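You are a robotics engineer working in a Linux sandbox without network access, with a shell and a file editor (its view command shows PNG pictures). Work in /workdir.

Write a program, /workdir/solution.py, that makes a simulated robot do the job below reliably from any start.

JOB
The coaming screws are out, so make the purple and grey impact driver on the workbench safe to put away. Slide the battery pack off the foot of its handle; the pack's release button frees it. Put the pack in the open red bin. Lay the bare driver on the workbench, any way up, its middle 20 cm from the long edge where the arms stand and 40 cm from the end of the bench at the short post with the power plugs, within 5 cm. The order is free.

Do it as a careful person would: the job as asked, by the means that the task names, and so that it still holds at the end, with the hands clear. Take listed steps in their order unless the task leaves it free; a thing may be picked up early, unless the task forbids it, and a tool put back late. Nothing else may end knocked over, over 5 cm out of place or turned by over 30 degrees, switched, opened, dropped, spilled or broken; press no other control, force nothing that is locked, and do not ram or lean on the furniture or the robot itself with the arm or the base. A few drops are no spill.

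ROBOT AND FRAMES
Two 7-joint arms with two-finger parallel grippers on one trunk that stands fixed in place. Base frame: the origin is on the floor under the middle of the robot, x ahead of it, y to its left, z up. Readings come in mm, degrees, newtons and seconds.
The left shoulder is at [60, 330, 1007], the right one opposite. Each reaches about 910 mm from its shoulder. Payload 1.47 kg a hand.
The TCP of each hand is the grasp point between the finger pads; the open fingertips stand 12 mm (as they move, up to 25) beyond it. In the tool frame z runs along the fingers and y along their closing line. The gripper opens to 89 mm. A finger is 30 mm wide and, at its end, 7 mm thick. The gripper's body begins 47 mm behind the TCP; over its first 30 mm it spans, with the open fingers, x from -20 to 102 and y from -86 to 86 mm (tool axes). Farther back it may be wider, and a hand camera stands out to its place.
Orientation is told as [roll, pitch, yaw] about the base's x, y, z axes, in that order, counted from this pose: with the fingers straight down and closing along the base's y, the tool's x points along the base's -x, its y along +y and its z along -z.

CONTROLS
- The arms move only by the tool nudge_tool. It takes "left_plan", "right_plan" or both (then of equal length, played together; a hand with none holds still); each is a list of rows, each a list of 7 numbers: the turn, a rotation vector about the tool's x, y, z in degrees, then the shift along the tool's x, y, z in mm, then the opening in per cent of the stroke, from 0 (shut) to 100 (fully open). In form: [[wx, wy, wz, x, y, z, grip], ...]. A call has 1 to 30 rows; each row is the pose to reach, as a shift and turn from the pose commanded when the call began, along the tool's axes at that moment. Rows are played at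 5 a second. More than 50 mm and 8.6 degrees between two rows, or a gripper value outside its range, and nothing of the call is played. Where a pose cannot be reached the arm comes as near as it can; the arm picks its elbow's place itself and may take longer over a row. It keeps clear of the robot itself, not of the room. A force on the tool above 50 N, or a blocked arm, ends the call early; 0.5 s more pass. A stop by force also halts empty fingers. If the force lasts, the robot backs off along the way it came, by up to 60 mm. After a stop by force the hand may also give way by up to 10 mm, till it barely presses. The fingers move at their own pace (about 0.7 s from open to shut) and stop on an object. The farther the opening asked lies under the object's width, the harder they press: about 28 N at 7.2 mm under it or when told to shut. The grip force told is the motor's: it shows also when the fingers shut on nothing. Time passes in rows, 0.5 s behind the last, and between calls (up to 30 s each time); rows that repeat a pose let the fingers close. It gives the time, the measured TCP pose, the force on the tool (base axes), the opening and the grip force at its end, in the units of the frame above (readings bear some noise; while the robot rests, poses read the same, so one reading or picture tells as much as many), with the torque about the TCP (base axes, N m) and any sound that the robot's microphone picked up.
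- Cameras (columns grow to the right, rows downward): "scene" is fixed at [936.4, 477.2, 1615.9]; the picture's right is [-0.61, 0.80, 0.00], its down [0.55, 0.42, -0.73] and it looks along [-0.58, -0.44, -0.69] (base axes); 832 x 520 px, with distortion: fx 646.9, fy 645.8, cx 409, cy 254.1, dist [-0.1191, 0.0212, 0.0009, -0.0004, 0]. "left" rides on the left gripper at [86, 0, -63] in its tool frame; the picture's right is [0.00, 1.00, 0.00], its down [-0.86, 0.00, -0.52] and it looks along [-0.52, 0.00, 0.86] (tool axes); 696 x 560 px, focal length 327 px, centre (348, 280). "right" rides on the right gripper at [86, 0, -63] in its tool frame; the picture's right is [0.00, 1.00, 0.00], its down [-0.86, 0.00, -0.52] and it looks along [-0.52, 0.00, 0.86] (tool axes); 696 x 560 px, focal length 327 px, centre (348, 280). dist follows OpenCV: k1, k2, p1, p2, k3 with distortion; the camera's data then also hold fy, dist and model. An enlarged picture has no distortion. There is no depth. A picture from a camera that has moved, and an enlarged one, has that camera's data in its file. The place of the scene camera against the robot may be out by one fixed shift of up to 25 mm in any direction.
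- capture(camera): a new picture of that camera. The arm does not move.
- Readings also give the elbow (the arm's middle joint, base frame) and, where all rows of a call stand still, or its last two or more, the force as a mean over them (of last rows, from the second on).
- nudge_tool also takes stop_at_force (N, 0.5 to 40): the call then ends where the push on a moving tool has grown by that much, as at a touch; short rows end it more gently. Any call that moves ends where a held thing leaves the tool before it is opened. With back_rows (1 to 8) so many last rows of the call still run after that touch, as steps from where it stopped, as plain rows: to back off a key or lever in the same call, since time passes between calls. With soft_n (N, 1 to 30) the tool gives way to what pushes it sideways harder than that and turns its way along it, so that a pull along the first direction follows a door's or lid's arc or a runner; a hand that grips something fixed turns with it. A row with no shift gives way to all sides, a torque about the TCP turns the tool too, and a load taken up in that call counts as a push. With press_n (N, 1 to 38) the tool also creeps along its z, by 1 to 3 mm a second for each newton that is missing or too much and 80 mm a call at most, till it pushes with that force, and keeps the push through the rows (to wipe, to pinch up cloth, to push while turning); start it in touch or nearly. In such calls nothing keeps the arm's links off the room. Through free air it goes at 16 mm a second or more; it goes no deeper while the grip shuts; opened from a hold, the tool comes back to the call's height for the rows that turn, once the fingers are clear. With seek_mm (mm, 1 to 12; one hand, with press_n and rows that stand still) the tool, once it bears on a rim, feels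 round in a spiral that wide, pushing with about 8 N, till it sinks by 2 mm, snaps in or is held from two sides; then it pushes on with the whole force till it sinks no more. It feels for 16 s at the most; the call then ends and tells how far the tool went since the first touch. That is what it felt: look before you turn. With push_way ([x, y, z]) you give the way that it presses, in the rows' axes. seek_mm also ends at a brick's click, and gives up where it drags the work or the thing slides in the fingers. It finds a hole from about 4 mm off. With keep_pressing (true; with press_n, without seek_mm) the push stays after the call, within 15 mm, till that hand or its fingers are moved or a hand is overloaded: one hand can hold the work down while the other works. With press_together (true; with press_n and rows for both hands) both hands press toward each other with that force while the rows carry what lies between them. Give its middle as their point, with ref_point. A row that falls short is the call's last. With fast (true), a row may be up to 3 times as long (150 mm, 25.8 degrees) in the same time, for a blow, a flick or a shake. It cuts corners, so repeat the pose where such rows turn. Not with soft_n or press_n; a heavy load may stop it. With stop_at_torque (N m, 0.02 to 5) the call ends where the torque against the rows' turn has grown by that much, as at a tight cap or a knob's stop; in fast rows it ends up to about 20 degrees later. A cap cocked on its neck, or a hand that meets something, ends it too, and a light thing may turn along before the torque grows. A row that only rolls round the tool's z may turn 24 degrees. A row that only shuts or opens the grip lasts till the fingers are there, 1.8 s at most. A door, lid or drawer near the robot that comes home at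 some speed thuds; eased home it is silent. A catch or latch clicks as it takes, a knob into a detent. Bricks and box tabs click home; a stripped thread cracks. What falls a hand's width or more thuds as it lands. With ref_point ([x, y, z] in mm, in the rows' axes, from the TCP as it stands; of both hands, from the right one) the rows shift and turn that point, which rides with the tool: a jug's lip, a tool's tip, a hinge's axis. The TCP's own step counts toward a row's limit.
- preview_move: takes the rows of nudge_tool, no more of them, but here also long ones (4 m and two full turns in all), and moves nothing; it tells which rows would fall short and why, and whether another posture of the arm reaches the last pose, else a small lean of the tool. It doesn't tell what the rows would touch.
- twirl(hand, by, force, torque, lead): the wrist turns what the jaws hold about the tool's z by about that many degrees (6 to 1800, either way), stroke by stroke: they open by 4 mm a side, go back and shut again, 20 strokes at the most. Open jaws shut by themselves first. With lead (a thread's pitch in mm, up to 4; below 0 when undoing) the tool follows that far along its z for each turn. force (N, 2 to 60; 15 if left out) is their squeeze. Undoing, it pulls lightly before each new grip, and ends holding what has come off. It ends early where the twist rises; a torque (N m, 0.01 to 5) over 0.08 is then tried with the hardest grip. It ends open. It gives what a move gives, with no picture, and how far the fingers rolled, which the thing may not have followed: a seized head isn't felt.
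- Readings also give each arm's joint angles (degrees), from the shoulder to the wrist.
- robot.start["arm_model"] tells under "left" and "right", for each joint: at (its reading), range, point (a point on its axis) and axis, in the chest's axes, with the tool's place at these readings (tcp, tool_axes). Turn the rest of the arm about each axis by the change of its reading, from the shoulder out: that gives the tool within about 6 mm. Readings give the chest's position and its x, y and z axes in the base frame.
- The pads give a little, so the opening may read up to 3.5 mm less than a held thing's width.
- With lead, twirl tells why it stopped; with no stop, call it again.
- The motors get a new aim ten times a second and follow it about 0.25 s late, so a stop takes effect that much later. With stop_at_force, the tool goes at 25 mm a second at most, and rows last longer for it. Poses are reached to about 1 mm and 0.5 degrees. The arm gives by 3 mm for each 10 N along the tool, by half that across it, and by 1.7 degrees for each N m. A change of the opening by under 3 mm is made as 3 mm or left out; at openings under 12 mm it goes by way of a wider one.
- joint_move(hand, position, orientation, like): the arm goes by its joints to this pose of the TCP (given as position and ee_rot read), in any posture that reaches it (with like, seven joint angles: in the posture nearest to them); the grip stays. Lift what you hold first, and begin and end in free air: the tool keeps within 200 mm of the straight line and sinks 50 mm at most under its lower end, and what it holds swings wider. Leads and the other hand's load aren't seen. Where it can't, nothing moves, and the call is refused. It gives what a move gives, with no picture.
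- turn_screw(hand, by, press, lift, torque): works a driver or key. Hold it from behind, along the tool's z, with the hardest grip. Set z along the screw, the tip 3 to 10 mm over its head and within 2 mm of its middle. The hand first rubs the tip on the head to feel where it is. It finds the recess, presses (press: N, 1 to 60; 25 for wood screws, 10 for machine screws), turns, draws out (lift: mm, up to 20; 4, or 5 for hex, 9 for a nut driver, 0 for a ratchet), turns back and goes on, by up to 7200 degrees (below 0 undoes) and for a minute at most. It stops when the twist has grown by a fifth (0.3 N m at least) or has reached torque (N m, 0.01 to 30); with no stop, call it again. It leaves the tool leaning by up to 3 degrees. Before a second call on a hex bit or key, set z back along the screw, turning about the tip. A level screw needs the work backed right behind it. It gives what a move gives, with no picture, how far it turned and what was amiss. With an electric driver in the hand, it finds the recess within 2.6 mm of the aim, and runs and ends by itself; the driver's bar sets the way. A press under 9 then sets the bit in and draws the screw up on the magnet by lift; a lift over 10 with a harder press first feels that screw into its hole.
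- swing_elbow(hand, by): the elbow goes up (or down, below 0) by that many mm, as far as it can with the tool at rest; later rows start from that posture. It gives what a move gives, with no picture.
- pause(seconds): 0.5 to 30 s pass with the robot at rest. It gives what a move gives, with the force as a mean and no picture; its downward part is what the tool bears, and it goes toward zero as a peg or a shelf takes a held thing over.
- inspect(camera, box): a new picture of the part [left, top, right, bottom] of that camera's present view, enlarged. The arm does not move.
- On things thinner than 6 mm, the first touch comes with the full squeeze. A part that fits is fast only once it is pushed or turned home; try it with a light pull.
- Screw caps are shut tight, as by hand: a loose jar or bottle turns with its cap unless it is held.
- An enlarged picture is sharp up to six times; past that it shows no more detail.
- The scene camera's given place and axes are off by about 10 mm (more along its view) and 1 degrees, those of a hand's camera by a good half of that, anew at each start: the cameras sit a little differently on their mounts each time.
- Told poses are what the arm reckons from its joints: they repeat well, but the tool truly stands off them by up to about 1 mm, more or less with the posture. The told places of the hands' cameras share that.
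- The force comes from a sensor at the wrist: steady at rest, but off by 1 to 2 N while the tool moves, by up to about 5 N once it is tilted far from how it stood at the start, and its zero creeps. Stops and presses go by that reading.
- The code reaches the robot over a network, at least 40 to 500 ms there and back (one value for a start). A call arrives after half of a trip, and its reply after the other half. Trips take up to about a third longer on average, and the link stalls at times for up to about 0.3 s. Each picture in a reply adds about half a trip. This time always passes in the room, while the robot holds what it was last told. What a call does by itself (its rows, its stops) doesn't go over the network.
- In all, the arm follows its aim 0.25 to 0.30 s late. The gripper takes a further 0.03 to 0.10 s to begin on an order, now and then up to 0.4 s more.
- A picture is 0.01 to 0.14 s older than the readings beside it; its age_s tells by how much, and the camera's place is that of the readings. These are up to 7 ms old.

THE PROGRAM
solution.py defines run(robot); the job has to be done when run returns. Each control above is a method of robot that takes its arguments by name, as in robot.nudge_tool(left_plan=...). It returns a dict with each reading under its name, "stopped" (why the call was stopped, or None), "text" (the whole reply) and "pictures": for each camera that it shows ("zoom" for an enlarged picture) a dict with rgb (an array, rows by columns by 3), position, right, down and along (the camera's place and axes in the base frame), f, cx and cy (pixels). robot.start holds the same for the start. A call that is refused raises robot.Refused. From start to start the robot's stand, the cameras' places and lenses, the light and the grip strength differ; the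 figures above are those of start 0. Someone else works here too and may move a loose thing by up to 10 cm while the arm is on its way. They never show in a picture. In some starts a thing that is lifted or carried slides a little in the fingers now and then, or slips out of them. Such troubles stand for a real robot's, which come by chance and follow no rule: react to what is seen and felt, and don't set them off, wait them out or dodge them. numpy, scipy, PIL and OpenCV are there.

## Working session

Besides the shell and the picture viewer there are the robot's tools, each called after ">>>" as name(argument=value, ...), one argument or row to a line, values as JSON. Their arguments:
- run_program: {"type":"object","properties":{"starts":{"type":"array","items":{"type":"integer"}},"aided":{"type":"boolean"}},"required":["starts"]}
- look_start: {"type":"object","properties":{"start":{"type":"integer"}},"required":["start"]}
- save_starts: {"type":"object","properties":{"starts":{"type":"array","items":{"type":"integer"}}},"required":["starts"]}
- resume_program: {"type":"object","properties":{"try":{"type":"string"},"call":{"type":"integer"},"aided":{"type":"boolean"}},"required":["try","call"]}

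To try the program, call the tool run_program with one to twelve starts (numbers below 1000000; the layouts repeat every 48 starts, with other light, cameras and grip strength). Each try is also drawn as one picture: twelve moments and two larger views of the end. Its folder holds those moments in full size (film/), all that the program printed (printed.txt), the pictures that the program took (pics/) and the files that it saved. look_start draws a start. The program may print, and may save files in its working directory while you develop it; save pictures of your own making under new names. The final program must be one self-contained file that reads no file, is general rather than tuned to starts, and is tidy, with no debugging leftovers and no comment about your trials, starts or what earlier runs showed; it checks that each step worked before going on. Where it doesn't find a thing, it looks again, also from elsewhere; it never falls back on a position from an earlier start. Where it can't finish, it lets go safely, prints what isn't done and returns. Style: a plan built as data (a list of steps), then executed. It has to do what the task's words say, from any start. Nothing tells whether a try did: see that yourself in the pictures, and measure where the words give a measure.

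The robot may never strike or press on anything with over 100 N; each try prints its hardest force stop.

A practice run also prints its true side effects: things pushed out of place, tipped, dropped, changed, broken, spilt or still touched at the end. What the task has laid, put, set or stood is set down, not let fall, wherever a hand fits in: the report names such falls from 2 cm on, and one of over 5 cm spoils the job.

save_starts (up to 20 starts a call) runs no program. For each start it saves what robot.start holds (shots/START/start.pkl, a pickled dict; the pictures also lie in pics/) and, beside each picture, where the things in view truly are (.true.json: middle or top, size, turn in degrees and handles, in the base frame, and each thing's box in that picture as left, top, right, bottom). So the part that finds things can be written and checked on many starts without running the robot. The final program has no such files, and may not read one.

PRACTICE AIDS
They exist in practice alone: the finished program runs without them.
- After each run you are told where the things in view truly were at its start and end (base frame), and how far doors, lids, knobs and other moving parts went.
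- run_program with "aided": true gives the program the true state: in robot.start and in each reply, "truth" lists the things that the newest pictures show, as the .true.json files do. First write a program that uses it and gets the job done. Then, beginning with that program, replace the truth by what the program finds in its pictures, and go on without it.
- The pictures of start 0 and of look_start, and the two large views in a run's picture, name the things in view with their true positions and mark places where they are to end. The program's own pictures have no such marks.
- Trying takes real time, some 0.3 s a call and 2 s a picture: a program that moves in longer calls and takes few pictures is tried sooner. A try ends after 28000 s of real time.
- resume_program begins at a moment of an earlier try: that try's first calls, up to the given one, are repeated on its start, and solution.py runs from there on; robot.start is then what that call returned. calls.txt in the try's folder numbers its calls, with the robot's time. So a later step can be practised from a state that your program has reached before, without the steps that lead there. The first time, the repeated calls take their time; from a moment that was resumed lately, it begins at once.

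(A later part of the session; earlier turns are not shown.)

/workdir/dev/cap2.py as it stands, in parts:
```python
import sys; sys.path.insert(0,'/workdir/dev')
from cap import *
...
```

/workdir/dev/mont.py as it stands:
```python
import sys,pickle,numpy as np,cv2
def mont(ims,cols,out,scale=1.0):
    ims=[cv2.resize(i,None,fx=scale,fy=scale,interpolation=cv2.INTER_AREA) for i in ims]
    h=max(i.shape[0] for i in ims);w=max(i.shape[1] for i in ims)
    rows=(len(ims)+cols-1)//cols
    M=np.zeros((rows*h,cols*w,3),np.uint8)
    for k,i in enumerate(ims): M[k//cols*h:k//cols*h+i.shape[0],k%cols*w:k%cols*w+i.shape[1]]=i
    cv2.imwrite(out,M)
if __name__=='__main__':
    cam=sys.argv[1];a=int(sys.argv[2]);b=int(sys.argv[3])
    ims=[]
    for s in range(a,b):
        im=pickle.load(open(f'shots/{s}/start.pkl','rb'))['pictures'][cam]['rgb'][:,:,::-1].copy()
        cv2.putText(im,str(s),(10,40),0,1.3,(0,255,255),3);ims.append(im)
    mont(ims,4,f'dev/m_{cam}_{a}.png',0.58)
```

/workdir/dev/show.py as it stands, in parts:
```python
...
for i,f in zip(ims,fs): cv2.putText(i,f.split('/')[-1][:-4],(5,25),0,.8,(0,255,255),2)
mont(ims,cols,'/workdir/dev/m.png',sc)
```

```bash
mkdir -p /workdir/src; cd /workdir; cat > src/a_motion.py <<'E'
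import math

import cv2
import numpy as np
from scipy.spatial.transform import Rotation

UP = np.array([0.0, 0.0, 1.0])
FINGERS_DOWN = np.diag([-1.0, 1.0, -1.0])
STROKE = 89.0
YAW_RANGE_START = {"left": -15.0, "right": -345.0}


class Trouble(Exception):
    """A step did not have the effect it should have."""


def unit(vector):
    vector = np.asarray(vector, float)
    return vector / np.linalg.norm(vector)


def turn(rotvec):
    return Rotation.from_rotvec(rotvec, degrees=True).as_matrix()


def heading(degrees):
    return turn(UP * degrees)[:, 0]


def tool_axes(camera_side, lean=(0, 0, 0)):
    """Fingers down, camera toward camera_side, wrist off the vertical by lean per unit height."""
    z = -unit(UP + lean)
    x = unit(camera_side - z * (camera_side @ z))
    return np.column_stack([x, np.cross(z, x), z])


class Hand:
    def __init__(self, cell, side):
        self.cell, self.side = cell, side
        self.opening = self.gap

    def reading(self, name):
        return np.array(self.cell.readings[f"{self.side}_{name}"], float)

    @property
    def position(self):
        return self.reading("position")

    @property
    def axes(self):
        return Rotation.from_euler("xyz", self.reading("ee_rot"), degrees=True).as_matrix() @ FINGERS_DOWN

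    @property
    def force(self):
        return self.reading("wrist_force")

    @property
    def gap(self):
        return float(self.reading("finger_gap"))

    def tilt_and_yaw(self, axes):
        """Splits tool axes into a tilt and a yaw that lies within this wrist's range."""
        normal = np.cross(-UP, axes[:, 2])
        size = np.linalg.norm(normal)
        tilt = normal / max(size, 1e-9) * math.degrees(math.atan2(size, -axes[2, 2]))
        flat = turn(-tilt) @ axes @ FINGERS_DOWN
        low = YAW_RANGE_START[self.side]
        return tilt, low + (math.degrees(math.atan2(flat[1, 0], flat[0, 0])) - low) % 360

    def move(self, position=None, axes=None, opening=None, step=40.0, twist=8.0, rest=1, **options):
        """Goes in a straight line, step mm and twist degrees a row at most; returns why it stopped."""
        self.opening = self.opening if opening is None else opening
        start = self.position
        position = start if position is None else np.asarray(position, float)
        (tilt0, yaw0), (tilt1, yaw1) = (self.tilt_and_yaw(a) for a in (self.axes, self.axes if axes is None else axes))
        angle = math.hypot(np.linalg.norm(tilt1 - tilt0), yaw1 - yaw0)
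        count = max(1, math.ceil(max(np.linalg.norm(position - start) / step, angle / twist)))
        path = [(start + (position - start) * s,
                 turn(tilt0 + (tilt1 - tilt0) * s) @ turn(UP * (yaw0 + (yaw1 - yaw0) * s)) @ FINGERS_DOWN)
                for s in np.arange(1, count + 1) / count]
        path += path[-1:] * rest
        origin, frame = start, self.axes
        grip = min(100.0, 100 * self.opening / STROKE)
        for first in range(0, len(path), 30):
            part = path[first:first + 30]
            rows = [[*Rotation.from_matrix(frame.T @ r).as_rotvec(degrees=True).tolist(),
                     *(frame.T @ (p - origin)).tolist(), grip] for p, r in part]
            reply = self.cell.call("nudge_tool", **{self.side + "_plan": rows}, **options)
            if reply["stopped"]:
                break
            origin, frame = part[-1]
        self.cell.trace(self, position, reply)
        return reply["stopped"]
E
cat > dev/f1.py <<'E'
np.set_printoptions(precision=1, suppress=True, linewidth=200)
class Cell:
    def __init__(self, robot):
        self.robot, self.readings, self.heard = robot, robot.start, []
        self.truth = {}
        self.take(robot.start)
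        self.left, self.right = Hand(self, 'left'), Hand(self, 'right')
    def take(self, r):
        for x in r.get('truth') or []: self.truth[x['name']] = x
    def call(self, name, **kw):
        r = getattr(self.robot, name)(**kw)
        if 'left_position' in r: self.readings = r
        self.take(r)
        self.heard += [l for l in r['text'].split('\n') if l.startswith('heard')]
        return r
    def trace(self, h, p, r):
        e = h.position - p
        print(f"{r['clock']:.0f}", h.side[0], h.position, '' if np.linalg.norm(e) < 2.5 else f'err{e}', 'F', h.force, 'g', h.gap, (r['stopped'] or '')[:110], *[l for l in r['text'].split('\n') if l.startswith('heard')])
    def look(self, cam):
        self.call('capture', camera=cam)
        D, P = self.truth['impact driver'], self.truth['battery pack']
        print('    slide', round((np.array(P['centre']) - D['centre']) @ heading(D['yaw']) - 4.6, 1), D['centre'], D['yaw'], D['tilt'], P['centre'], P['yaw'], P['tilt'], self.truth.get('impact driver pack release button', {}).get('now'))
        u = heading(P['yaw'])
        return np.array(P['centre']), u, np.cross(UP, u)

def run(robot):
    c = Cell(robot); L, R = c.left, c.right
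    P, u, v = c.look('right')
    top = np.array(c.truth['staging bench top']['top']); near = top[0] - 211
    B = np.array(c.truth['parts bin']['centre'])
    L.move([B[0] - 60, B[1] - 30, 1120], tool_axes(heading(65)))
    c.look('left')
    G = P - 22 * u + 74 * v - 4 * UP
    R.move(G + 170 * UP, tool_axes(v)); P, u, v = c.look('right')
    G = P - 22 * u + 74 * v - 4 * UP
    R.move(G + 40 * UP, tool_axes(v), rest=0); R.move(G, step=12)
    R.move(opening=0, rest=2)
    R.move(R.position + 18 * UP, step=6, rest=2)
    u = heading(-125); v = np.cross(UP, u)
    W = np.array([near + 150, B[1] - 400, 838])
    G = W - 22 * u + 74 * v - 4 * UP
    R.move(G + 14 * UP, tool_axes(v), step=20, twist=6); c.look('right')
    R.move(G - 2 * UP, step=4); R.move(opening=75, rest=2); R.move(G + 170 * UP, opening=89)
    P, u, v = c.look('right')
    # rocker waits aside
    t = math.radians(35); s, k = math.sin(t), math.cos(t)
    RR = tool_axes(v, u * math.tan(t)); e = 12 * RR[:, 2] + 44.5 * (k * u - s * UP)
    Bt = P + 61.5 * u + 14 * v
    R.move(Bt + 40 * u - e + 110 * UP, RR)
    RL = tool_axes(-u, -0.35 * v - 0.25 * u)
    A = P - 57 * u - 1 * v + 2 * UP
    tip = 25 * RL[:, 2] - 15 * RL[:, 0]
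    L.move(A - 15 * u - tip + 150 * UP, RL); P, u, v = c.look('left')
    A = P - 57 * u - 1 * v + 2 * UP
    L.move(A - 15 * u - tip + 40 * UP, RL, opening=0, rest=2); L.move(A - 15 * u - tip, step=12); L.move(A - tip, step=4)
    Bt = P + 61.5 * u + 14 * v
    R.move(Bt + 15 * u - e + 40 * UP, RR, rest=0); R.move(Bt + 15 * u - e, step=12)
    R.move(Bt - 22 * u - e, step=3, rest=2); c.look('right')
    piv = e - 4.5 * v; c.heard = []; after = 0
    for i in range(14):
        F = R.force @ u
        Q = turn(UP * (3.5 if F > 33 or after else 0))
        want = 28 if after else 42
        R.move(R.position + piv - Q @ piv - u * np.clip((want - F) * 1.1, -10, 10), Q @ R.axes, step=3, twist=1.2, rest=2); piv = Q @ piv
        print('      L', L.position, L.force); c.look('right')
        if any('pop' in h for h in c.heard): after += 1
        if after > 2: break
    R.move(R.position + 45 * u, step=5); P, u, v = c.look('right')
    R.move(R.position + 120 * UP)
E
cat src/a_motion.py dev/f1.py > solution.py
```

```text
(no output)
```

>>> run_program(
  starts=[0],
  aided=true,
)

```text
start 0: the program ran to its end; ended at 86 s after 57 calls; force stops 0; side effects: none; picture: runs/016_start0/film.png
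truly, at the start (base frame, mm): impact driver middle [596.0, 67.0, 832.0], turned 44.0 degrees; battery pack middle [670.0, -3.0, 838.0], turned 44.0 degrees; parts bin middle [520.0, 350.0, 862.0], turned -180.0 degrees; staging bench top top [596.0, 80.0, 800.0], turned 90.0 degrees; impact driver direction switch middle [575.0, 85.0, 835.0], slid to -4.0 (shut -4.0, open 4.0); impact driver chuck middle [596.0, 150.0, 829.0], turned to -0.0 degrees (shut 0.0, open 360.0); impact driver trigger middle [600.0, 89.0, 832.0], slid to -0.0 (shut 0.0, open 8.0)
truly, at the end (base frame, mm): impact driver middle [627.0, -96.0, 832.0], turned -116.0 degrees; battery pack middle [533.0, -56.0, 838.0], turned -116.0 degrees; parts bin middle [520.0, 350.0, 862.0], turned -180.0 degrees; staging bench top top [596.0, 80.0, 800.0], turned 90.0 degrees; impact driver pack release button middle [511.0, -108.0, 837.0], slid to -0.0 (shut 0.0, open 4.0); impact driver direction switch middle [652.0, -105.0, 835.0], slid to -3.9 (shut -4.0, open 4.0); impact driver trigger middle [630.0, -118.0, 831.0], slid to -0.0 (shut 0.0, open 8.0); impact driver chuck middle [655.0, -174.0, 828.0], turned to -0.0 degrees (shut 0.0, open 360.0); forward toe rail middle [838.0, -252.0, 819.0], turned 90.0 degrees; rubber mallet middle [945.0, -290.0, 825.0], turned 93.0 degrees; wooden wedge middle [720.0, 440.0, 809.0], turned -180.0 degrees
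truly, parts that move: impact driver direction switch slides from -4 (shut) to 4 (open) mm: -4 at the start, -4 to -3.9 on the way, -3.9 at the end; impact driver chuck turns from 0 (shut) to 360 (open) degrees: -0 at the start, -0 to -0 on the way, -0 at the end; impact driver trigger slides from 0 (shut) to 8 (open) mm: -0 at the start, -0 to -0 on the way, -0 at the end; impact driver pack release button slides from 0 (shut) to 4 (open) mm: -0 at the start, -0 to 4.1 on the way, -0 at the end
.2] F [-17.8 -26.7   5.3] g 89.2 
      L [580.5  39.  860.9] [15.4 21.5 -1.6]
    slide 0.6 [639.0, -79.0, 832.0] -121.0 87 [549.0, -31.0, 838.0] -120.0 87 4.0
59 r [553.6 -53.4 870.3] err[-0.7 -3.2 -0.7] F [-21.5 -31.9   5.7] g 89.2 
      L [583.7  44.5 861.3] [18.4 26.5 -2.2]
    slide 0.2 [644.0, -72.0, 832.0] -120.0 87 [553.0, -25.0, 838.0] -120.0 87 4.1
61 r [554.9 -50.3 870.4]  F [-20.6 -32.7   5.3] g 89.2 
      L [584.   46.7 861.4] [17.3 29.4 -1.2]
    slide 0.2 [646.0, -68.0, 832.0] -119.0 87 [555.0, -23.0, 838.0] -119.0 87 4.1
63 r [556.3 -48.6 870.2] err[ 1.  -2.5 -0.2] F [-19.7 -35.5   4. ] g 89.2 
      L [584.1  48.7 861.1] [16.3 32.2 -0.5]
    slide -0.7 [649.0, -65.0, 832.0] -117.0 87 [556.0, -22.0, 838.0] -117.0 87 4.1
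65 r [556.9 -47.5 870.4]  F [-18.8 -37.3   3.5] g 89.2 
      L [584.   49.6 861.2] [15.6 33.6 -0.1]
    slide 0.7 [651.0, -62.0, 832.0] -116.0 87 [557.0, -22.0, 838.0] -116.0 87 4.1
68 r [555.8 -46.5 870.1]  F [-18.4 -36.8   3.4] g 89.2 
      L [584.   50.  861.2] [15.3 34.   0. ]
    slide 0.2 [652.0, -62.0, 832.0] -116.0 87 [557.0, -21.0, 838.0] -115.0 87 4.0
70 r [556.  -45.8 870.2]  F [-17.7 -38.    3.1] g 89.2 
      L [584.3  50.6 861.2] [15.  35.1  0.2]
    slide 1.1 [653.0, -59.0, 832.0] -115.0 87 [558.0, -21.0, 838.0] -114.0 87 4.0
72 r [554.8 -45.  870. ]  F [-17.4 -39.6   2.9] g 89.2 
      L [584.3  50.8 861.3] [14.8 35.4  0.5]
    slide 1.1 [654.0, -59.0, 832.0] -115.0 87 [559.0, -21.0, 838.0] -114.0 87 4.0
74 r [553.  -44.4 870. ]  F [-17.3 -38.5   3.4] g 89.2 
      L [584.3  50.9 861.3] [14.9 35.5  0.4]
    slide 1.1 [654.0, -59.0, 832.0] -115.0 87 [559.0, -21.0, 838.0] -114.0 87 4.0
76 r [552.5 -44.9 870.2]  F [-14.8 -38.7   2.6] g 89.2 
      L [583.4  51.  861. ] [13.4 36.   1.1]
    slide 1.6 [655.0, -57.0, 832.0] -114.0 87 [559.0, -21.0, 838.0] -113.0 87 4.0
78 r [554.  -45.8 870. ] err[ 2.6 -2.4 -0.2] F [-12.  -39.8   0.9] g 89.2 
      L [582.5  51.4 861.2] [11.4 37.   2.1]
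    slide 0.3 [657.0, -54.0, 832.0] -111.0 87 [560.0, -22.0, 838.0] -111.0 87 4.0
81 r [555.1 -46.  869.9] err[ 1.9 -2.  -0.1] F [-10.9 -41.6   0.8] g 89.2 
      L [581.9  51.6 861. ] [ 9.1 38.4  3.1]
    slide 0.8 [659.0, -50.0, 832.0] -109.0 87 [561.0, -22.0, 838.0] -109.0 87 3.9
84 r [533.2 -66.4 871.1] err[ 1.3 18.2  1.2] F [  0.8 -14.8  -2.5] g 89.2 
    slide 0.7 [641.0, -75.0, 832.0] -113.0 87 [545.0, -40.0, 838.0] -113.0 87 1.3
86 r [528.7 -58.1 992.5] err[-4.5  8.3  1.4] F [-0.3 -0.7 -0.6] g 88.4  heard: click, click
```

```bash
cd /workdir; head -24 runs/016_start0/printed.txt | cut -c1-200; ls runs/016_start0/pics | grep png | tr '\n' ' '
```

```text
    slide 0.0 [596.0, 67.0, 832.0] 44.0 87 [670.0, -3.0, 838.0] 44.0 87 None
8 l [ 459.9  319.5 1119.8]  F [-0.1  0.   0.1] g 88.8 
    slide 0.0 [596.0, 67.0, 832.0] 44.0 87 [670.0, -3.0, 838.0] 44.0 87 None
11 r [ 602.6   34.8 1003.5]  F [ 0.1  0.1 -0.1] g 88.8 
    slide 0.0 [596.0, 67.0, 832.0] 44.0 87 [670.0, -3.0, 838.0] 44.0 87 -0.0
13 r [603.2  34.7 874.7]  F [0.5 0.6 0.3] g 88.8 
15 r [601.9  35.  833.3]  F [ 0.2  0.  -0.1] g 88.8 
16 r [602.4  35.4 833.8]  F [ 0.5 -0.1  0.1] g 46.8 
19 r [602.8  35.3 851.5]  F [  0.   -0.3 -12.3] g 45.2 
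26 r [608.1 -74.  848.7]  F [ -0.1   0.  -11.9] g 44.8 
    slide -0.7 [625.0, -102.0, 845.0] -120.0 86 [534.0, -54.0, 852.0] -120.0 86 -0.0
28 r [608.8 -74.1 835.8] err[0.6 0.3 3.8] F [-1.1  0.1 -2.8] g 44.8 
31 r [607.5 -74.6 834.9]  F [0.2 0.6 0. ] g 74.4 
33 r [ 608.5  -75.6 1000.3] err[ 0.3 -1.2 -3.7] F [-0.5 -0.1  0. ] g 88.4 
    slide 1.1 [624.0, -101.0, 832.0] -121.0 87 [533.0, -53.0, 838.0] -121.0 87 -0.0
36 r [ 508.6 -122.5  983. ]  F [ 0.5 -0.5  0.1] g 88.4 
38 l [ 573.8   30.1 1010.6]  F [ 0.4 -0.1  0.4] g 88.8 
    slide 1.1 [624.0, -101.0, 832.0] -121.0 87 [533.0, -53.0, 838.0] -121.0 87 -0.0
40 l [574.   31.  899.9]  F [ 0.1 -0.3  0.2] g 0.0 
42 l [574.   30.1 859.1]  F [ 0.4 -0.3  0.3] g 0.0 
44 l [565.9  17.1 860.2]  F [ 0.4 -0.2  0.2] g 0.0 
45 r [ 520.6 -100.7  913.7]  F [ 0.5 -0.5 -0.2] g 88.4 
46 r [521.2 -99.9 873.1]  F [ 0.4 -0.5 -0.5] g 88.4 
50 r [536.1 -73.9 871.9] err[-3.8 -5.2 -1.5] F [-9.9 -9.9  3.4] g 89.2  heard: click
000_left.png 000_right.png 000_scene.png 001_right.png 005_left.png 007_right.png 016_right.png 021_right.png 025_left.png 034_right.png 036_right.png 038_right.png 041_right.png 043_right.png 045_right.png 048_right.png 050_right.png 052_right.png 055_right.png 057_right.png 059_right.png 062_right.png 064_right.png 066_right.png 069_right.png 
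```

View /workdir/runs/016_start0/film.png

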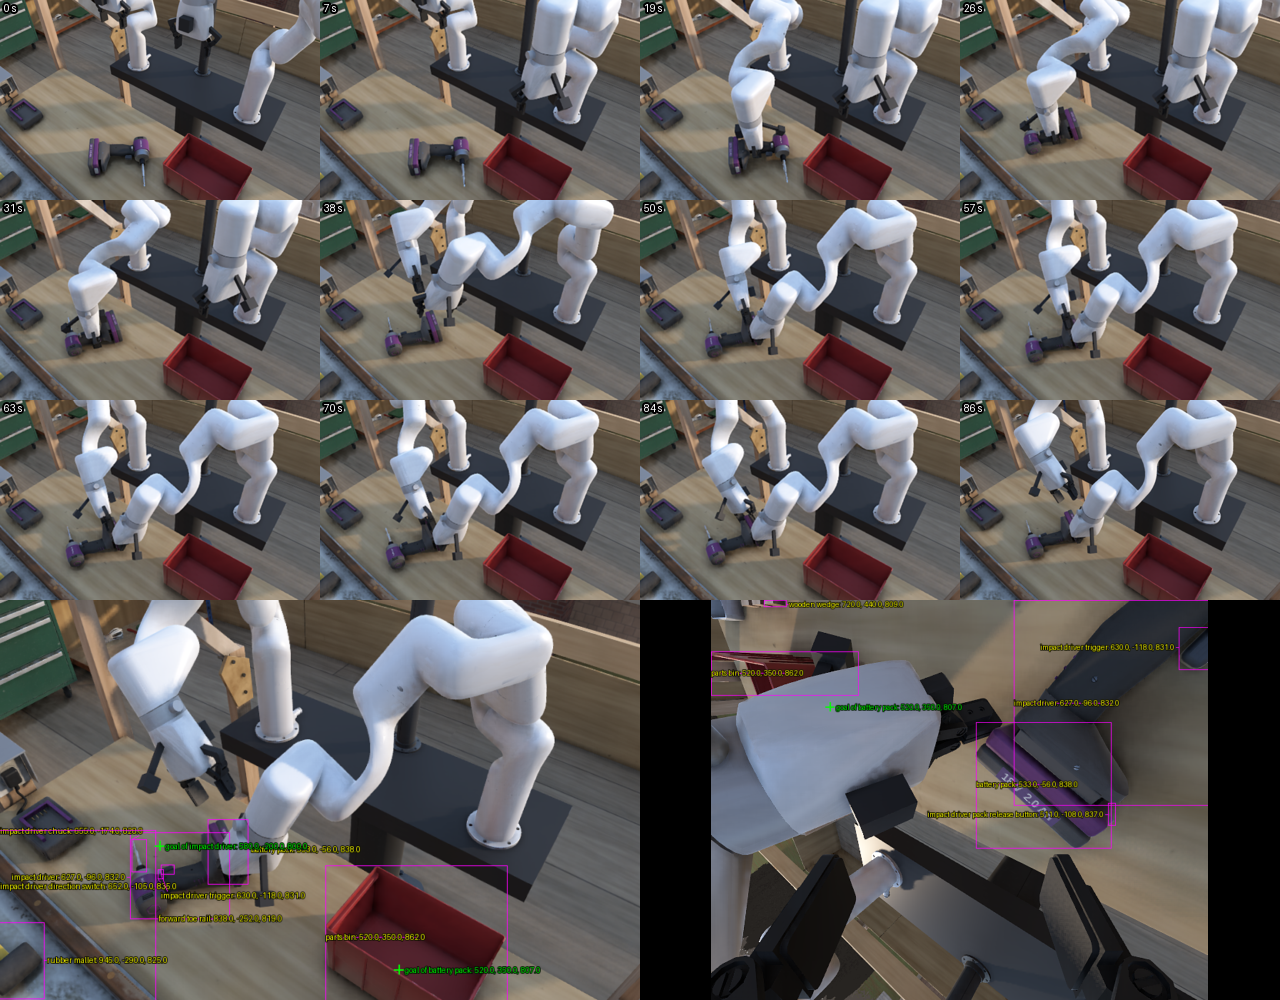

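```bash
cd /workdir; cat > dev/crop.py <<'E'
import sys,glob; sys.path.insert(0,'/workdir/dev')
from mont import *
l,t,r,b=map(int,sys.argv[1].split(','));cols=int(sys.argv[2]);sc=float(sys.argv[3])
fs=[f for a in sys.argv[4:] for f in sorted(glob.glob(a))]
ims=[cv2.resize(np.uint8(255*(cv2.imread(f)[t:b,l:r]/255.)**0.6),None,fx=sc,fy=sc,interpolation=cv2.INTER_CUBIC) for f in fs]
for i,f in zip(ims,fs): cv2.putText(i,f.split('/')[-1][:-4],(5,18),0,.6,(0,255,255),1)
mont(ims,cols,'/workdir/dev/m.png',1)
E
python3 dev/crop.py 340,180,620,460 3 1.6 runs/016_start0/pics/0{34,38,48,57,62,66}_right.png; sed -n 24,30p runs/016_start0/printed.txt | cut -c1-160
```

```text
50 r [536.1 -73.9 871.9] err[-3.8 -5.2 -1.5] F [-9.9 -9.9  3.4] g 89.2  heard: click
    slide 0.2 [627.0, -96.0, 832.0] -122.0 87 [538.0, -46.0, 838.0] -122.0 87 4.0
52 r [540.3 -68.6 871.6] err[-1.  -3.3 -0.3] F [-12.6 -15.8   4.4] g 89.2 
      L [574.8  28.8 860.8] [ 9.7 10.7 -1.1]
    slide 0.2 [631.0, -90.0, 832.0] -122.0 87 [542.0, -40.0, 838.0] -121.0 87 4.0
55 r [544.8 -64.2 871.2] err[-0.7 -4.2 -0.4] F [-15.3 -21.1   4.7] g 89.2 
      L [577.4  33.7 860.7] [12.5 15.8 -1.3]
```

View /workdir/dev/m.png

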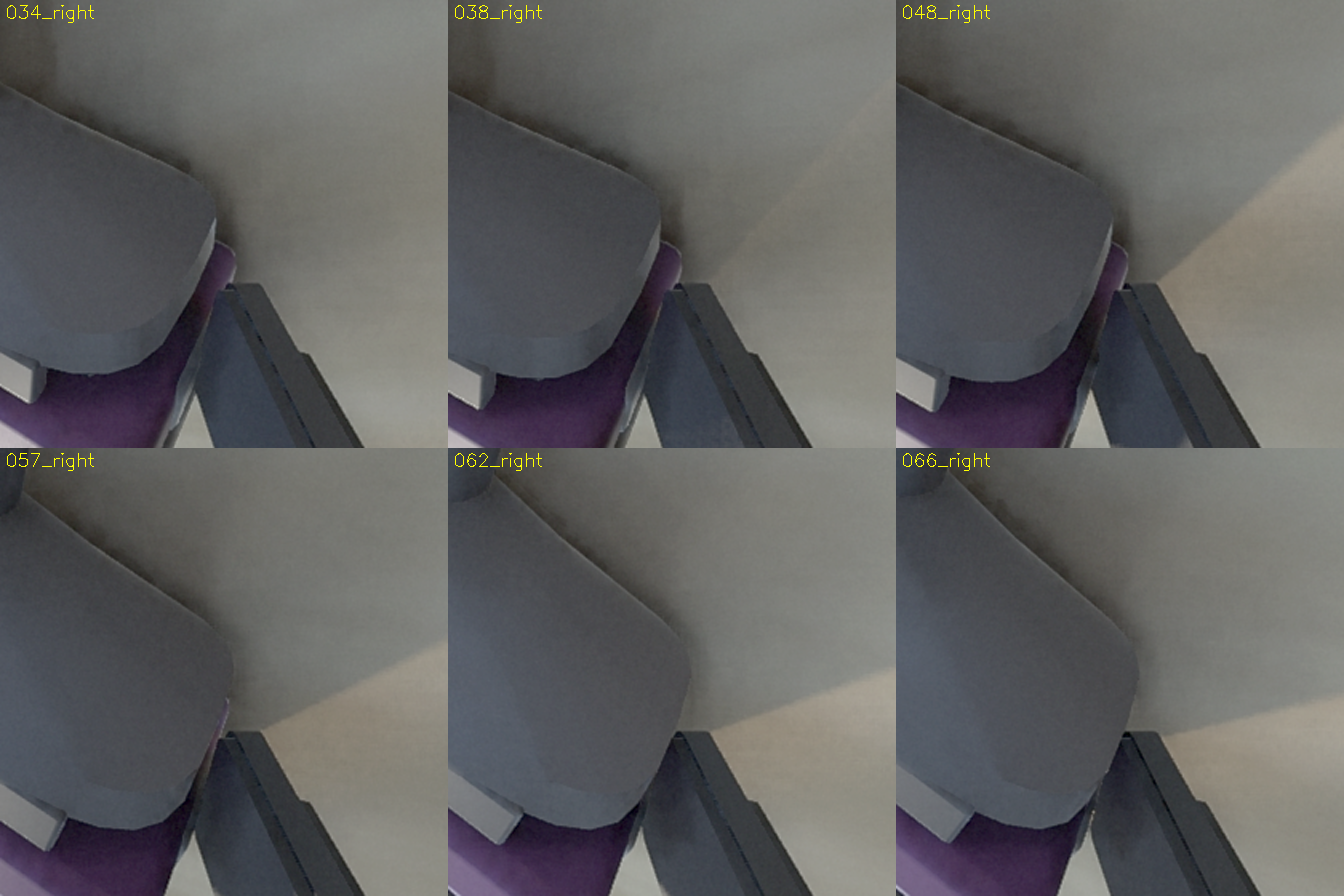

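```bash
cd /workdir; sed -n 15,27p runs/016_start0/calls.txt | tr '\n' ';'
python3 - <<'E'
s=open('dev/f1.py').read()
open('dev/cell.py','w').write(s[:s.index('def run(')])
E
cat > dev/f2.py <<'E'
def unlatch(c, P, u, v, want=42, along=8):
    L, R = c.left, c.right
    t = math.radians(35); s, k = math.sin(t), math.cos(t)
    Q0 = turn(UP * 8)
    RR = Q0 @ tool_axes(v, u * math.tan(t))
    side = np.sign(RR[:, 1] @ u)
    spot = np.array([along - 15, side * 44.5, 12])
    Bt = P + 61.5 * u + 9.5 * v
    e = RR @ spot
    R.move(Bt + 15 * u - e + 40 * UP, RR, rest=0); R.move(Bt + 15 * u - e, step=12, rest=2)
    zero = R.force
    back = L.axes.T @ (P - 57 * u + 3 * v + 2 * UP - L.position)
    c.heard = []
    R.move(Bt - 22 * u - e, step=3, rest=2); c.look('right')
    total = 37; after = 0; rocked = 8
    for i in range(20):
        F = (R.force - zero) @ u
        span = R.position + R.axes @ spot - L.position - L.axes @ back
        d = 3 if F > want - 8 or after else 0
        push = np.clip(((25 if after else want) - F) * 1.4, -15, 18)
        total += push; rocked += d
        Q = turn(UP * d); e = R.axes @ spot
        fix = -0.6 * ((span @ v - 6.5) * v + (span[2] + 2) * UP)
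        R.move(R.position + e - Q @ e - u * push + fix, Q @ R.axes, step=3, twist=1, rest=2)
        print('      rocked', rocked, 'F', round((R.force - zero) @ u, 1), round((R.force - zero) @ v, 1), 'lat', round(span @ v - 6.5, 1), 'len', round(span @ u, 1), 'T', R.reading('torque').tolist()); c.look('right')
        if any('pop' in h for h in c.heard): after += 1
        if after > 2 or rocked > 44: break
    R.move(R.position + (total + 5) * u, step=6); 
def run(robot):
    c = Cell(robot); L, R = c.left, c.right
    L.opening = 0
    P, u, v = c.look('right')
    RL = tool_axes(-u, -0.35 * v - 0.25 * u)
    A = P - 57 * u + 3 * v + 2 * UP
    tip = 25 * RL[:, 2] - 15 * RL[:, 0]
    L.move(A - tip, RL, step=4)
    unlatch(c, P, u, v)
    c.look('right')
E
cat src/a_motion.py dev/cell.py dev/f2.py > solution.py
```

```text
15 33.4 s nudge_tool;16 33.5 s capture;17 35.5 s nudge_tool;18 38.2 s nudge_tool;19 38.3 s capture;20 40.1 s nudge_tool;21 41.8 s nudge_tool;22 43.5 s nudge_tool;23 44.8 s nudge_tool;24 46.5 s nudge_tool;25 50.2 s nudge_tool;26 50.4 s capture;27 52.4 s nudge_tool;
```

>>> resume_program(
  try="runs/016_start0",
  call=21,
  aided=true,
)

```text
start 0: the program ran to its end; ended at 82 s after 32 calls; force stops 0; side effects: battery is still touched; picture: runs/017_start0/film.png
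truly, at the start (base frame, mm): impact driver middle [596.0, 67.0, 832.0], turned 44.0 degrees; battery pack middle [670.0, -3.0, 838.0], turned 44.0 degrees; parts bin middle [520.0, 350.0, 862.0], turned -180.0 degrees; staging bench top top [596.0, 80.0, 800.0], turned 90.0 degrees; impact driver direction switch middle [575.0, 85.0, 835.0], slid to -4.0 (shut -4.0, open 4.0); impact driver chuck middle [596.0, 150.0, 829.0], turned to -0.0 degrees (shut 0.0, open 360.0); impact driver trigger middle [600.0, 89.0, 832.0], slid to -0.0 (shut 0.0, open 8.0)
truly, at the end (base frame, mm): impact driver middle [644.0, -70.0, 831.0], turned -114.0 degrees; battery pack middle [526.0, -46.0, 838.0], turned -130.0 degrees; parts bin middle [520.0, 350.0, 862.0], turned -180.0 degrees; staging bench top top [596.0, 80.0, 800.0], turned 90.0 degrees; impact driver pack release button middle [492.0, -92.0, 838.0], slid to -0.0 (shut 0.0, open 4.0); impact driver trigger middle [649.0, -92.0, 831.0], slid to -0.0 (shut 0.0, open 8.0); impact driver direction switch middle [670.0, -78.0, 834.0], slid to -3.9 (shut -4.0, open 4.0); impact driver chuck middle [676.0, -147.0, 828.0], turned to -0.0 degrees (shut 0.0, open 360.0); long screwdriver middle [895.0, 119.0, 813.0], turned -92.0 degrees; forward toe rail middle [838.0, -252.0, 819.0], turned 90.0 degrees; battery charger middle [710.0, -435.0, 824.0], turned 90.0 degrees; rubber mallet middle [945.0, -290.0, 825.0], turned 93.0 degrees
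truly, parts that move: impact driver direction switch slides from -4 (shut) to 4 (open) mm: -4 at the start, -4 to -3.9 on the way, -3.9 at the end; impact driver chuck turns from 0 (shut) to 360 (open) degrees: -0 at the start, -0 to -0 on the way, -0 at the end; impact driver trigger slides from 0 (shut) to 8 (open) mm: -0 at the start, -0 to -0 on the way, -0 at the end; impact driver pack release button slides from 0 (shut) to 4 (open) mm: -0 at the start, -0 to 4 on the way, -0 at the end
F [-18.1 -28.6   1.8] g 89.2 
      rocked 8 F 33.3 -1.0 lat 0.7 len 110.5 T [-0.93, 0.63, 0.12]
    slide 1.5 [642.0, -74.0, 832.0] -121.0 87 [552.0, -27.0, 838.0] -120.0 87 4.0
58 r [557.5 -48.  870. ] err[-0.1 -4.8 -1.6] F [-20.4 -35.    0.6] g 89.2 
      rocked 8 F 39.9 0.3 lat 2.4 len 110.2 T [-1.07, 0.59, 0.17]
    slide 0.2 [647.0, -67.0, 832.0] -120.0 87 [556.0, -20.0, 838.0] -119.0 87 4.0
61 r [556.3 -45.  869.8]  F [-20.5 -37.4  -0.1] g 89.2 
      rocked 11 F 42.1 1.5 lat 3.8 len 110.0 T [-1.1, 0.58, 0.14]
    slide 0.2 [647.0, -66.0, 832.0] -120.0 87 [556.0, -19.0, 838.0] -120.0 87 4.0
63 r [554.7 -43.4 870. ]  F [-16.6 -36.9  -3.5] g 89.2 
      rocked 14 F 39.6 4.6 lat 3.0 len 109.9 T [-0.96, 0.5, 0.18]
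    slide 2.0 [647.0, -65.0, 832.0] -121.0 87 [556.0, -18.0, 838.0] -120.0 87 4.0
65 r [552.8 -39.7 870. ]  F [-18.1 -37.8  -3.6] g 89.2 
      rocked 17 F 41.2 3.7 lat 2.6 len 110.2 T [-1.08, 0.51, 0.05]
    slide -0.2 [647.0, -64.0, 832.0] -121.0 87 [557.0, -15.0, 838.0] -121.0 87 4.0
67 r [552.3 -38.6 870.5]  F [-17.8 -39.8  -5.7] g 89.2 
      rocked 20 F 42.7 5.0 lat 0.8 len 110.4 T [-1.02, 0.6, -0.27]
    slide 0.6 [647.0, -63.0, 833.0] -121.0 87 [557.0, -15.0, 838.0] -120.0 87 4.0
69 r [551.8 -40.1 872. ] err[ 2.4 -1.9  0.9] F [-15.5 -40.7  -5.2] g 89.2 
      rocked 23 F 42.3 7.5 lat 1.6 len 110.3 T [-0.99, 0.48, -0.58]
    slide 1.6 [648.0, -62.0, 833.0] -120.0 87 [556.0, -16.0, 839.0] -119.0 87 3.9
71 r [549.6 -39.  872.9]  F [-13.1 -40.3  -5.3] g 89.2 
      rocked 26 F 40.7 9.3 lat 4.1 len 110.4 T [-1.08, 0.44, -0.6]
    slide 2.4 [648.0, -61.0, 833.0] -120.0 87 [556.0, -16.0, 839.0] -119.0 87 3.8
73 r [541.  -31.8 870.5] err[-5.9  3.9 -1.7] F [-19.4 -38.7  -5.7] g 89.2  heard: pop
      rocked 29 F 42.6 3.1 lat 3.9 len 110.4 T [-0.93, 0.57, -0.3]
    slide 5.3 [646.0, -59.0, 831.0] -123.0 87 [554.0, -11.0, 838.0] -125.0 87 3.7
76 r [536.3 -40.3 872.3] err[1.3 5.9 1. ] F [-15.8 -30.6  -4.8] g 89.2 
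      rocked 32 F 33.8 2.0 lat -6.6 len 110.6 T [-0.78, 0.49, -0.29]
    slide 7.0 [646.0, -62.0, 832.0] -120.0 87 [550.0, -20.0, 839.0] -124.0 87 3.5
78 r [531.4 -48.2 873.1] err[0.9 3.6 0.9] F [-11.9 -23.9  -5.1] g 89.2 
      rocked 35 F 26.0 1.9 lat -4.3 len 110.8 T [-0.5, 0.42, -0.24]
    slide 7.4 [646.0, -66.0, 832.0] -118.0 87 [547.0, -27.0, 839.0] -123.0 86 3.3
82 r [498.8 -95.5 877.5] err[ 3.8 13.2  4.4] F [ 0.1 -0.7 -0.9] g 88.4  heard: click
    slide 21.5 [644.0, -70.0, 831.0] -114.0 87 [526.0, -46.0, 838.0] -130.0 87 -0.0
```

```bash
cd /workdir; ls runs/017_start0/pics | grep png | tail -5; python3 dev/crop.py 160,100,660,500 2 1.3 $(ls runs/017_start0/pics/*.png | tail -4)
```

```text
057_right.png
059_right.png
062_right.png
064_right.png
067_right.png
```

View /workdir/dev/m.png

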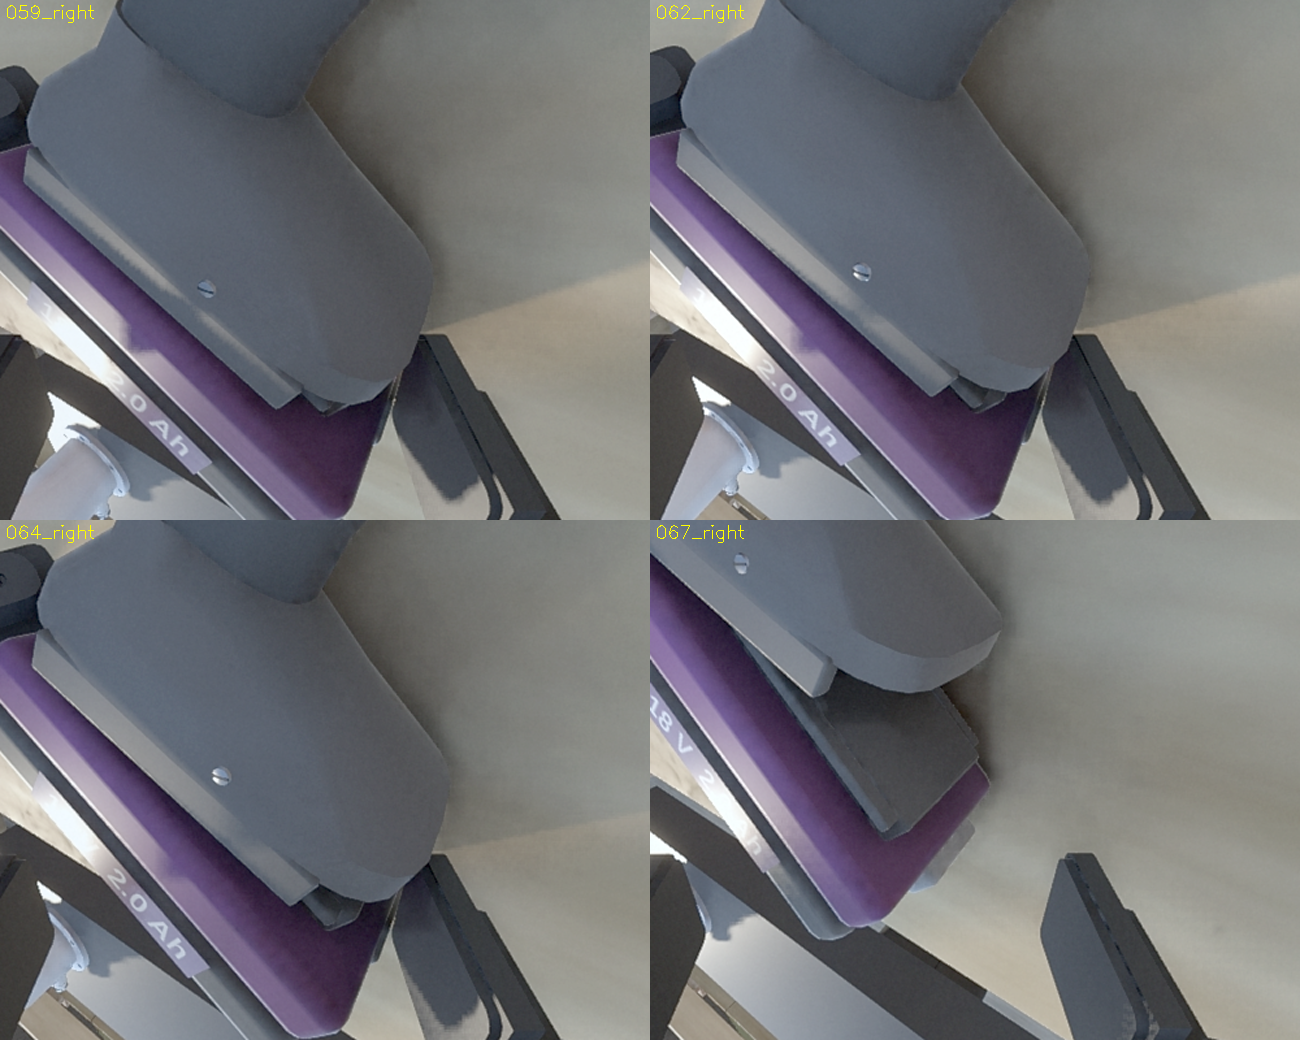

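```bash
cd /workdir
python3 - <<'E'
s=open('dev/f2.py').read()
s=s.replace("if after > 2 or rocked > 44: break","if after > 0 or rocked > 44: break")
s=s.replace("    R.move(R.position + (total + 5) * u, step=6); ","""    n = 10; dl = L.axes.T @ (-u * 40); dr = R.axes.T @ (u * (total - 25))
    r = c.call('nudge_tool', left_plan=[[0, 0, 0, *(dl * k / n).tolist(), 0] for k in range(1, n + 1)], right_plan=[[0, 0, 0, *(dr * k / n).tolist(), 100] for k in range(1, n + 1)])
    print(total, L.position, L.force, R.position, R.force, c.heard)""")
s=s.replace("unlatch(c, P, u, v)\n","unlatch(c, P, u, v, want=35)\n").replace("; c.look('right')\n        if any","\n        if any")
open('dev/f2.py','w').write(s)
s=open('dev/cell.py').read()
s=s.replace("        e = h.position - p\n","        e = h.position - p\n        if not r['stopped'] and 'heard' not in r['text'] and not getattr(self, 'loud', 0): return\n")
open('dev/cell.py','w').write(s)
E
cat src/a_motion.py dev/cell.py dev/f2.py > solution.py
```

```text
(no output)
```

>>> resume_program(
  try="runs/016_start0",
  call=21,
  aided=true,
)

```text
start 0: the program ran to its end; ended at 72 s after 17 calls; force stops 0; side effects: none; picture: runs/018_start0/film.png
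truly, at the start (base frame, mm): impact driver middle [596.0, 67.0, 832.0], turned 44.0 degrees; battery pack middle [670.0, -3.0, 838.0], turned 44.0 degrees; parts bin middle [520.0, 350.0, 862.0], turned -180.0 degrees; staging bench top top [596.0, 80.0, 800.0], turned 90.0 degrees; impact driver direction switch middle [575.0, 85.0, 835.0], slid to -4.0 (shut -4.0, open 4.0); impact driver chuck middle [596.0, 150.0, 829.0], turned to -0.0 degrees (shut 0.0, open 360.0); impact driver trigger middle [600.0, 89.0, 832.0], slid to -0.0 (shut 0.0, open 8.0)
truly, at the end (base frame, mm): impact driver middle [643.0, -67.0, 831.0], turned -120.0 degrees; battery pack middle [534.0, -29.0, 838.0], turned -133.0 degrees; parts bin middle [520.0, 350.0, 862.0], turned -180.0 degrees; staging bench top top [596.0, 80.0, 800.0], turned 90.0 degrees; impact driver pack release button middle [498.0, -73.0, 837.0], slid to -0.0 (shut 0.0, open 4.0); impact driver trigger middle [645.0, -89.0, 831.0], slid to -0.0 (shut 0.0, open 8.0); impact driver direction switch middle [668.0, -78.0, 834.0], slid to -3.9 (shut -4.0, open 4.0); impact driver chuck middle [666.0, -147.0, 828.0], turned to -0.0 degrees (shut 0.0, open 360.0); forward toe rail middle [838.0, -252.0, 819.0], turned 90.0 degrees; battery charger middle [710.0, -435.0, 824.0], turned 90.0 degrees; aft toe rail middle [838.0, 393.0, 819.0], turned 90.0 degrees; rubber mallet middle [945.0, -290.0, 825.0], turned 93.0 degrees
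truly, parts that move: impact driver direction switch slides from -4 (shut) to 4 (open) mm: -4 at the start, -4 to -3.9 on the way, -3.9 at the end; impact driver chuck turns from 0 (shut) to 360 (open) degrees: -0 at the start, -0 to -0 on the way, -0 at the end; impact driver trigger slides from 0 (shut) to 8 (open) mm: -0 at the start, -0 to -0 on the way, -0 at the end; impact driver pack release button slides from 0 (shut) to 4 (open) mm: -0 at the start, -0 to 4 on the way, -0 at the end
    slide 1.1 [624.0, -101.0, 832.0] -121.0 87 [533.0, -53.0, 838.0] -121.0 87 -0.0
51 r [536.2 -72.5 871.7] err[-2.6 -5.2 -1.7] F [ -8.5 -10.2   2.5] g 89.2  heard: click
    slide 0.2 [627.0, -95.0, 832.0] -122.0 87 [538.0, -45.0, 838.0] -122.0 87 4.0
      rocked 8 F 24.0 -2.7 lat -1.5 len 111.5 T [-0.62, 0.57, 0.01]
      rocked 8 F 33.2 -1.1 lat 0.1 len 111.0 T [-0.92, 0.65, 0.1]
      rocked 11 F 33.9 0.7 lat 2.7 len 110.8 T [-0.9, 0.55, 0.09]
      rocked 14 F 34.2 1.3 lat 2.6 len 110.5 T [-0.83, 0.49, 0.04]
      rocked 17 F 33.6 2.3 lat 1.6 len 111.0 T [-0.89, 0.56, 0.03]
      rocked 20 F 35.1 2.9 lat 1.1 len 110.4 T [-0.83, 0.5, -0.3]
      rocked 23 F 33.3 6.3 lat 1.5 len 111.0 T [-0.87, 0.37, -0.48]
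      rocked 26 F 36.1 7.5 lat 4.5 len 111.1 T [-0.9, 0.46, -0.59]
69 r [536.1 -39.7 871.7] err[-5.4  6.4 -0.4] F [-16.7 -31.2  -3. ] g 89.2  heard: pop
      rocked 29 F 35.1 1.4 lat 4.9 len 111.5 T [-0.77, 0.51, -0.28]
78.17662377602412 [592.   48.6 857.9] [ 0.2 -0.2  0.2] [513.5 -68.1 876.8] [-0.3 -0.5 -0.5] ['heard: click', 'heard: pop', 'heard: click']
    slide 17.0 [643.0, -67.0, 831.0] -120.0 87 [534.0, -29.0, 838.0] -133.0 86 -0.0
```

```bash
cd /workdir; cat > dev/f3.py <<'E'
def run(robot):
    c = Cell(robot); L, R = c.left, c.right; c.loud = 1
    L.opening = 0
    R.move(R.position + 20 * heading(-120) + 130 * UP)
    L.move(L.position + 100 * UP); L.move([520, 220, 1050], tool_axes(heading(30)), opening=89)
    def driver():
        c.look('right'); D = c.truth['impact driver']; u = heading(D['yaw']); v = np.cross(UP, u)
        return np.array(D['centre']) + 4.6 * u - 101.8 * v + 6 * UP, u, v
    P, u, v = driver()
    X = tool_axes(turn(UP * -4.5) @ v)
    R.move(P - 22 * u + 74 * v + 166 * UP, X); P, u, v = driver()
    G = P - 22 * u + 74 * v - 4 * UP
    R.move(G + 40 * UP, X, rest=0); R.move(G, step=12)
    R.move(opening=0, rest=2); c.look('right')
    R.move(G - 35 * u + 8 * v + 1 * UP, step=6); c.look('right')
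    R.move(G - 70 * u + 25 * v + 3 * UP, step=6); c.look('right')
    R.move(R.position + 15 * UP, step=6, rest=2); c.look('right')
    top = np.array(c.truth['staging bench top']['top'])
    goal = np.array([top[0] - 11, top[1] - 270, 834])
    R.move(goal + [60, 30, 14], tool_axes(heading(-90)), step=20, twist=6)
    u = heading(180); v = np.cross(UP, u)
    G = goal - 17.4 * u - 27.8 * v
    R.move(G + 14 * UP, step=20); c.look('right')
    R.move(G - 3 * UP, step=4); R.move(opening=75, rest=2); R.move(G + 170 * UP, opening=89); c.look('right')
    R.move([450, -330, 1100])
    P, u, v = c.look('left')
    X = tool_axes(-u, 0.35 * u)
    L.move(P + 180 * UP + 50 * u, X); P, u, v = c.look('left')
    c.call('inspect', camera='left', box=[200, 150, 500, 400])
E
cat src/a_motion.py dev/cell.py dev/f3.py > solution.py; tail -1 runs/018_start0/calls.txt
```

```text
38 71.9 s capture
```

>>> resume_program(
  try="runs/018_start0",
  call=38,
  aided=true,
)

```text
start 0: the program ran to its end; ended at 108 s after 28 calls; force stops 0; side effects: none; picture: runs/019_start0/film.png
truly, at the start (base frame, mm): impact driver middle [596.0, 67.0, 832.0], turned 44.0 degrees; battery pack middle [670.0, -3.0, 838.0], turned 44.0 degrees; parts bin middle [520.0, 350.0, 862.0], turned -180.0 degrees; staging bench top top [596.0, 80.0, 800.0], turned 90.0 degrees; impact driver direction switch middle [575.0, 85.0, 835.0], slid to -4.0 (shut -4.0, open 4.0); impact driver chuck middle [596.0, 150.0, 829.0], turned to -0.0 degrees (shut 0.0, open 360.0); impact driver trigger middle [600.0, 89.0, 832.0], slid to -0.0 (shut 0.0, open 8.0)
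truly, at the end (base frame, mm): impact driver middle [588.0, -192.0, 831.0], turned -175.0 degrees; battery pack middle [534.0, -29.0, 838.0], turned -133.0 degrees; parts bin middle [520.0, 350.0, 862.0], turned -180.0 degrees; staging bench top top [596.0, 80.0, 800.0], turned 90.0 degrees; impact driver pack release button middle [498.0, -73.0, 837.0], slid to -0.0 (shut 0.0, open 4.0); impact driver trigger middle [571.0, -206.0, 831.0], slid to -0.0 (shut 0.0, open 8.0); impact driver direction switch middle [593.0, -218.0, 834.0], slid to -3.9 (shut -4.0, open 4.0); impact driver chuck middle [535.0, -256.0, 828.0], turned to -0.0 degrees (shut 0.0, open 360.0); battery charger middle [710.0, -435.0, 824.0], turned 90.0 degrees; forward toe rail middle [838.0, -252.0, 819.0], turned 90.0 degrees; battery charger plug middle [695.0, -598.0, 875.0], turned -180.0 degrees; rubber mallet middle [945.0, -290.0, 825.0], turned 93.0 degrees; battery charger cord middle [709.0, -557.0, 811.0]
truly, parts that move: impact driver direction switch slides from -4 (shut) to 4 (open) mm: -4 at the start, -4 to -3.9 on the way, -3.9 at the end; impact driver chuck turns from 0 (shut) to 360 (open) degrees: -0 at the start, -0 to -0 on the way, -0 at the end; impact driver trigger slides from 0 (shut) to 8 (open) mm: -0 at the start, -0 to -0 on the way, -0 at the end; impact driver pack release button slides from 0 (shut) to 4 (open) mm: -0 at the start, -0 to 4 on the way, -0 at the end
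74 r [ 504.7  -85.3 1007. ]  F [ 0.6 -0.5 -0.7] g 88.4 
75 l [591.8  49.  958.5]  F [ 0.2 -0.3  0.1] g 0.0 
77 l [ 519.2  220.  1049.2]  F [0. 0. 0.] g 88.8 
    slide 17.0 [643.0, -67.0, 831.0] -120.0 87 [534.0, -29.0, 838.0] -133.0 86 -0.0
80 r [ 628.2  -38.1 1002.3]  F [ 0.1  0.5 -0.4] g 88.4 
    slide 17.0 [643.0, -67.0, 831.0] -120.0 87 [534.0, -29.0, 838.0] -133.0 86 -0.0
82 r [627.6 -38.3 874.2]  F [ 0.3 -0.2 -0.4] g 88.4 
83 r [627.4 -38.7 832.3]  F [ 0.5  0.1 -0.3] g 88.4 
86 r [627.5 -38.8 832.5]  F [-0.1  0.3 -0.3] g 44.8 
    slide 17.0 [643.0, -67.0, 831.0] -120.0 87 [534.0, -29.0, 838.0] -133.0 86 -0.0
88 r [651.7 -11.5 832.7]  F [-1.2  0.3 -3.6] g 44.8 
    slide 53.7 [668.0, -39.0, 831.0] -120.0 87 [534.0, -29.0, 838.0] -133.0 86 -0.0
90 r [659.3  -7.5 833.6] err[-25.  -17.6  -2.4] F [-0.2 -0.4 -3.2] g 44.8 
    slide 60.7 [675.0, -35.0, 832.0] -120.0 87 [534.0, -29.0, 838.0] -133.0 86 -0.0
91 r [658.5  -7.9 845.9] err[-0.8 -0.4 -2.7] F [ 0.1  0.1 -7. ] g 44.8 
    slide 59.8 [675.0, -36.0, 842.0] -120.0 78 [534.0, -29.0, 838.0] -133.0 86 -0.0
94 r [ 645.2 -160.9  848.2]  F [ 0.3  0.9 -6. ] g 44.8 
96 r [ 602.4 -161.3  848. ]  F [ 1.7  0.3 -4.6] g 44.8 
    slide 35.2 [588.0, -190.0, 844.0] -175.0 76 [534.0, -29.0, 838.0] -133.0 86 -0.0
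98 r [ 602.4 -162.3  832.6]  F [-0.1 -0.8 -0.4] g 44.8 
100 r [ 602.4 -162.3  832.6]  F [ 0.  -0.4 -0.2] g 75.2 
102 r [ 602.3 -161.9 1003.2]  F [ 0.1  0.2 -0.5] g 88.8 
    slide 35.0 [588.0, -192.0, 831.0] -175.0 87 [534.0, -29.0, 838.0] -133.0 86 -0.0
105 r [ 551.5 -205.4 1035.1] err[101.5 124.6 -64.9] F [ 0.3 -0.1  0. ] g 88.8 stopped in row 4 (right hand): the arm was blocked (upper arm on something outside); the commanded pose is now
    slide 35.0 [588.0, -192.0, 831.0] -175.0 87 [534.0, -29.0, 838.0] -133.0 86 -0.0
108 l [ 499.4  -66.1 1017.8]  F [-0.3 -0.1  0.3] g 88.8 
    slide 35.0 [588.0, -192.0, 831.0] -175.0 87 [534.0, -29.0, 838.0] -133.0 86 -0.0
```

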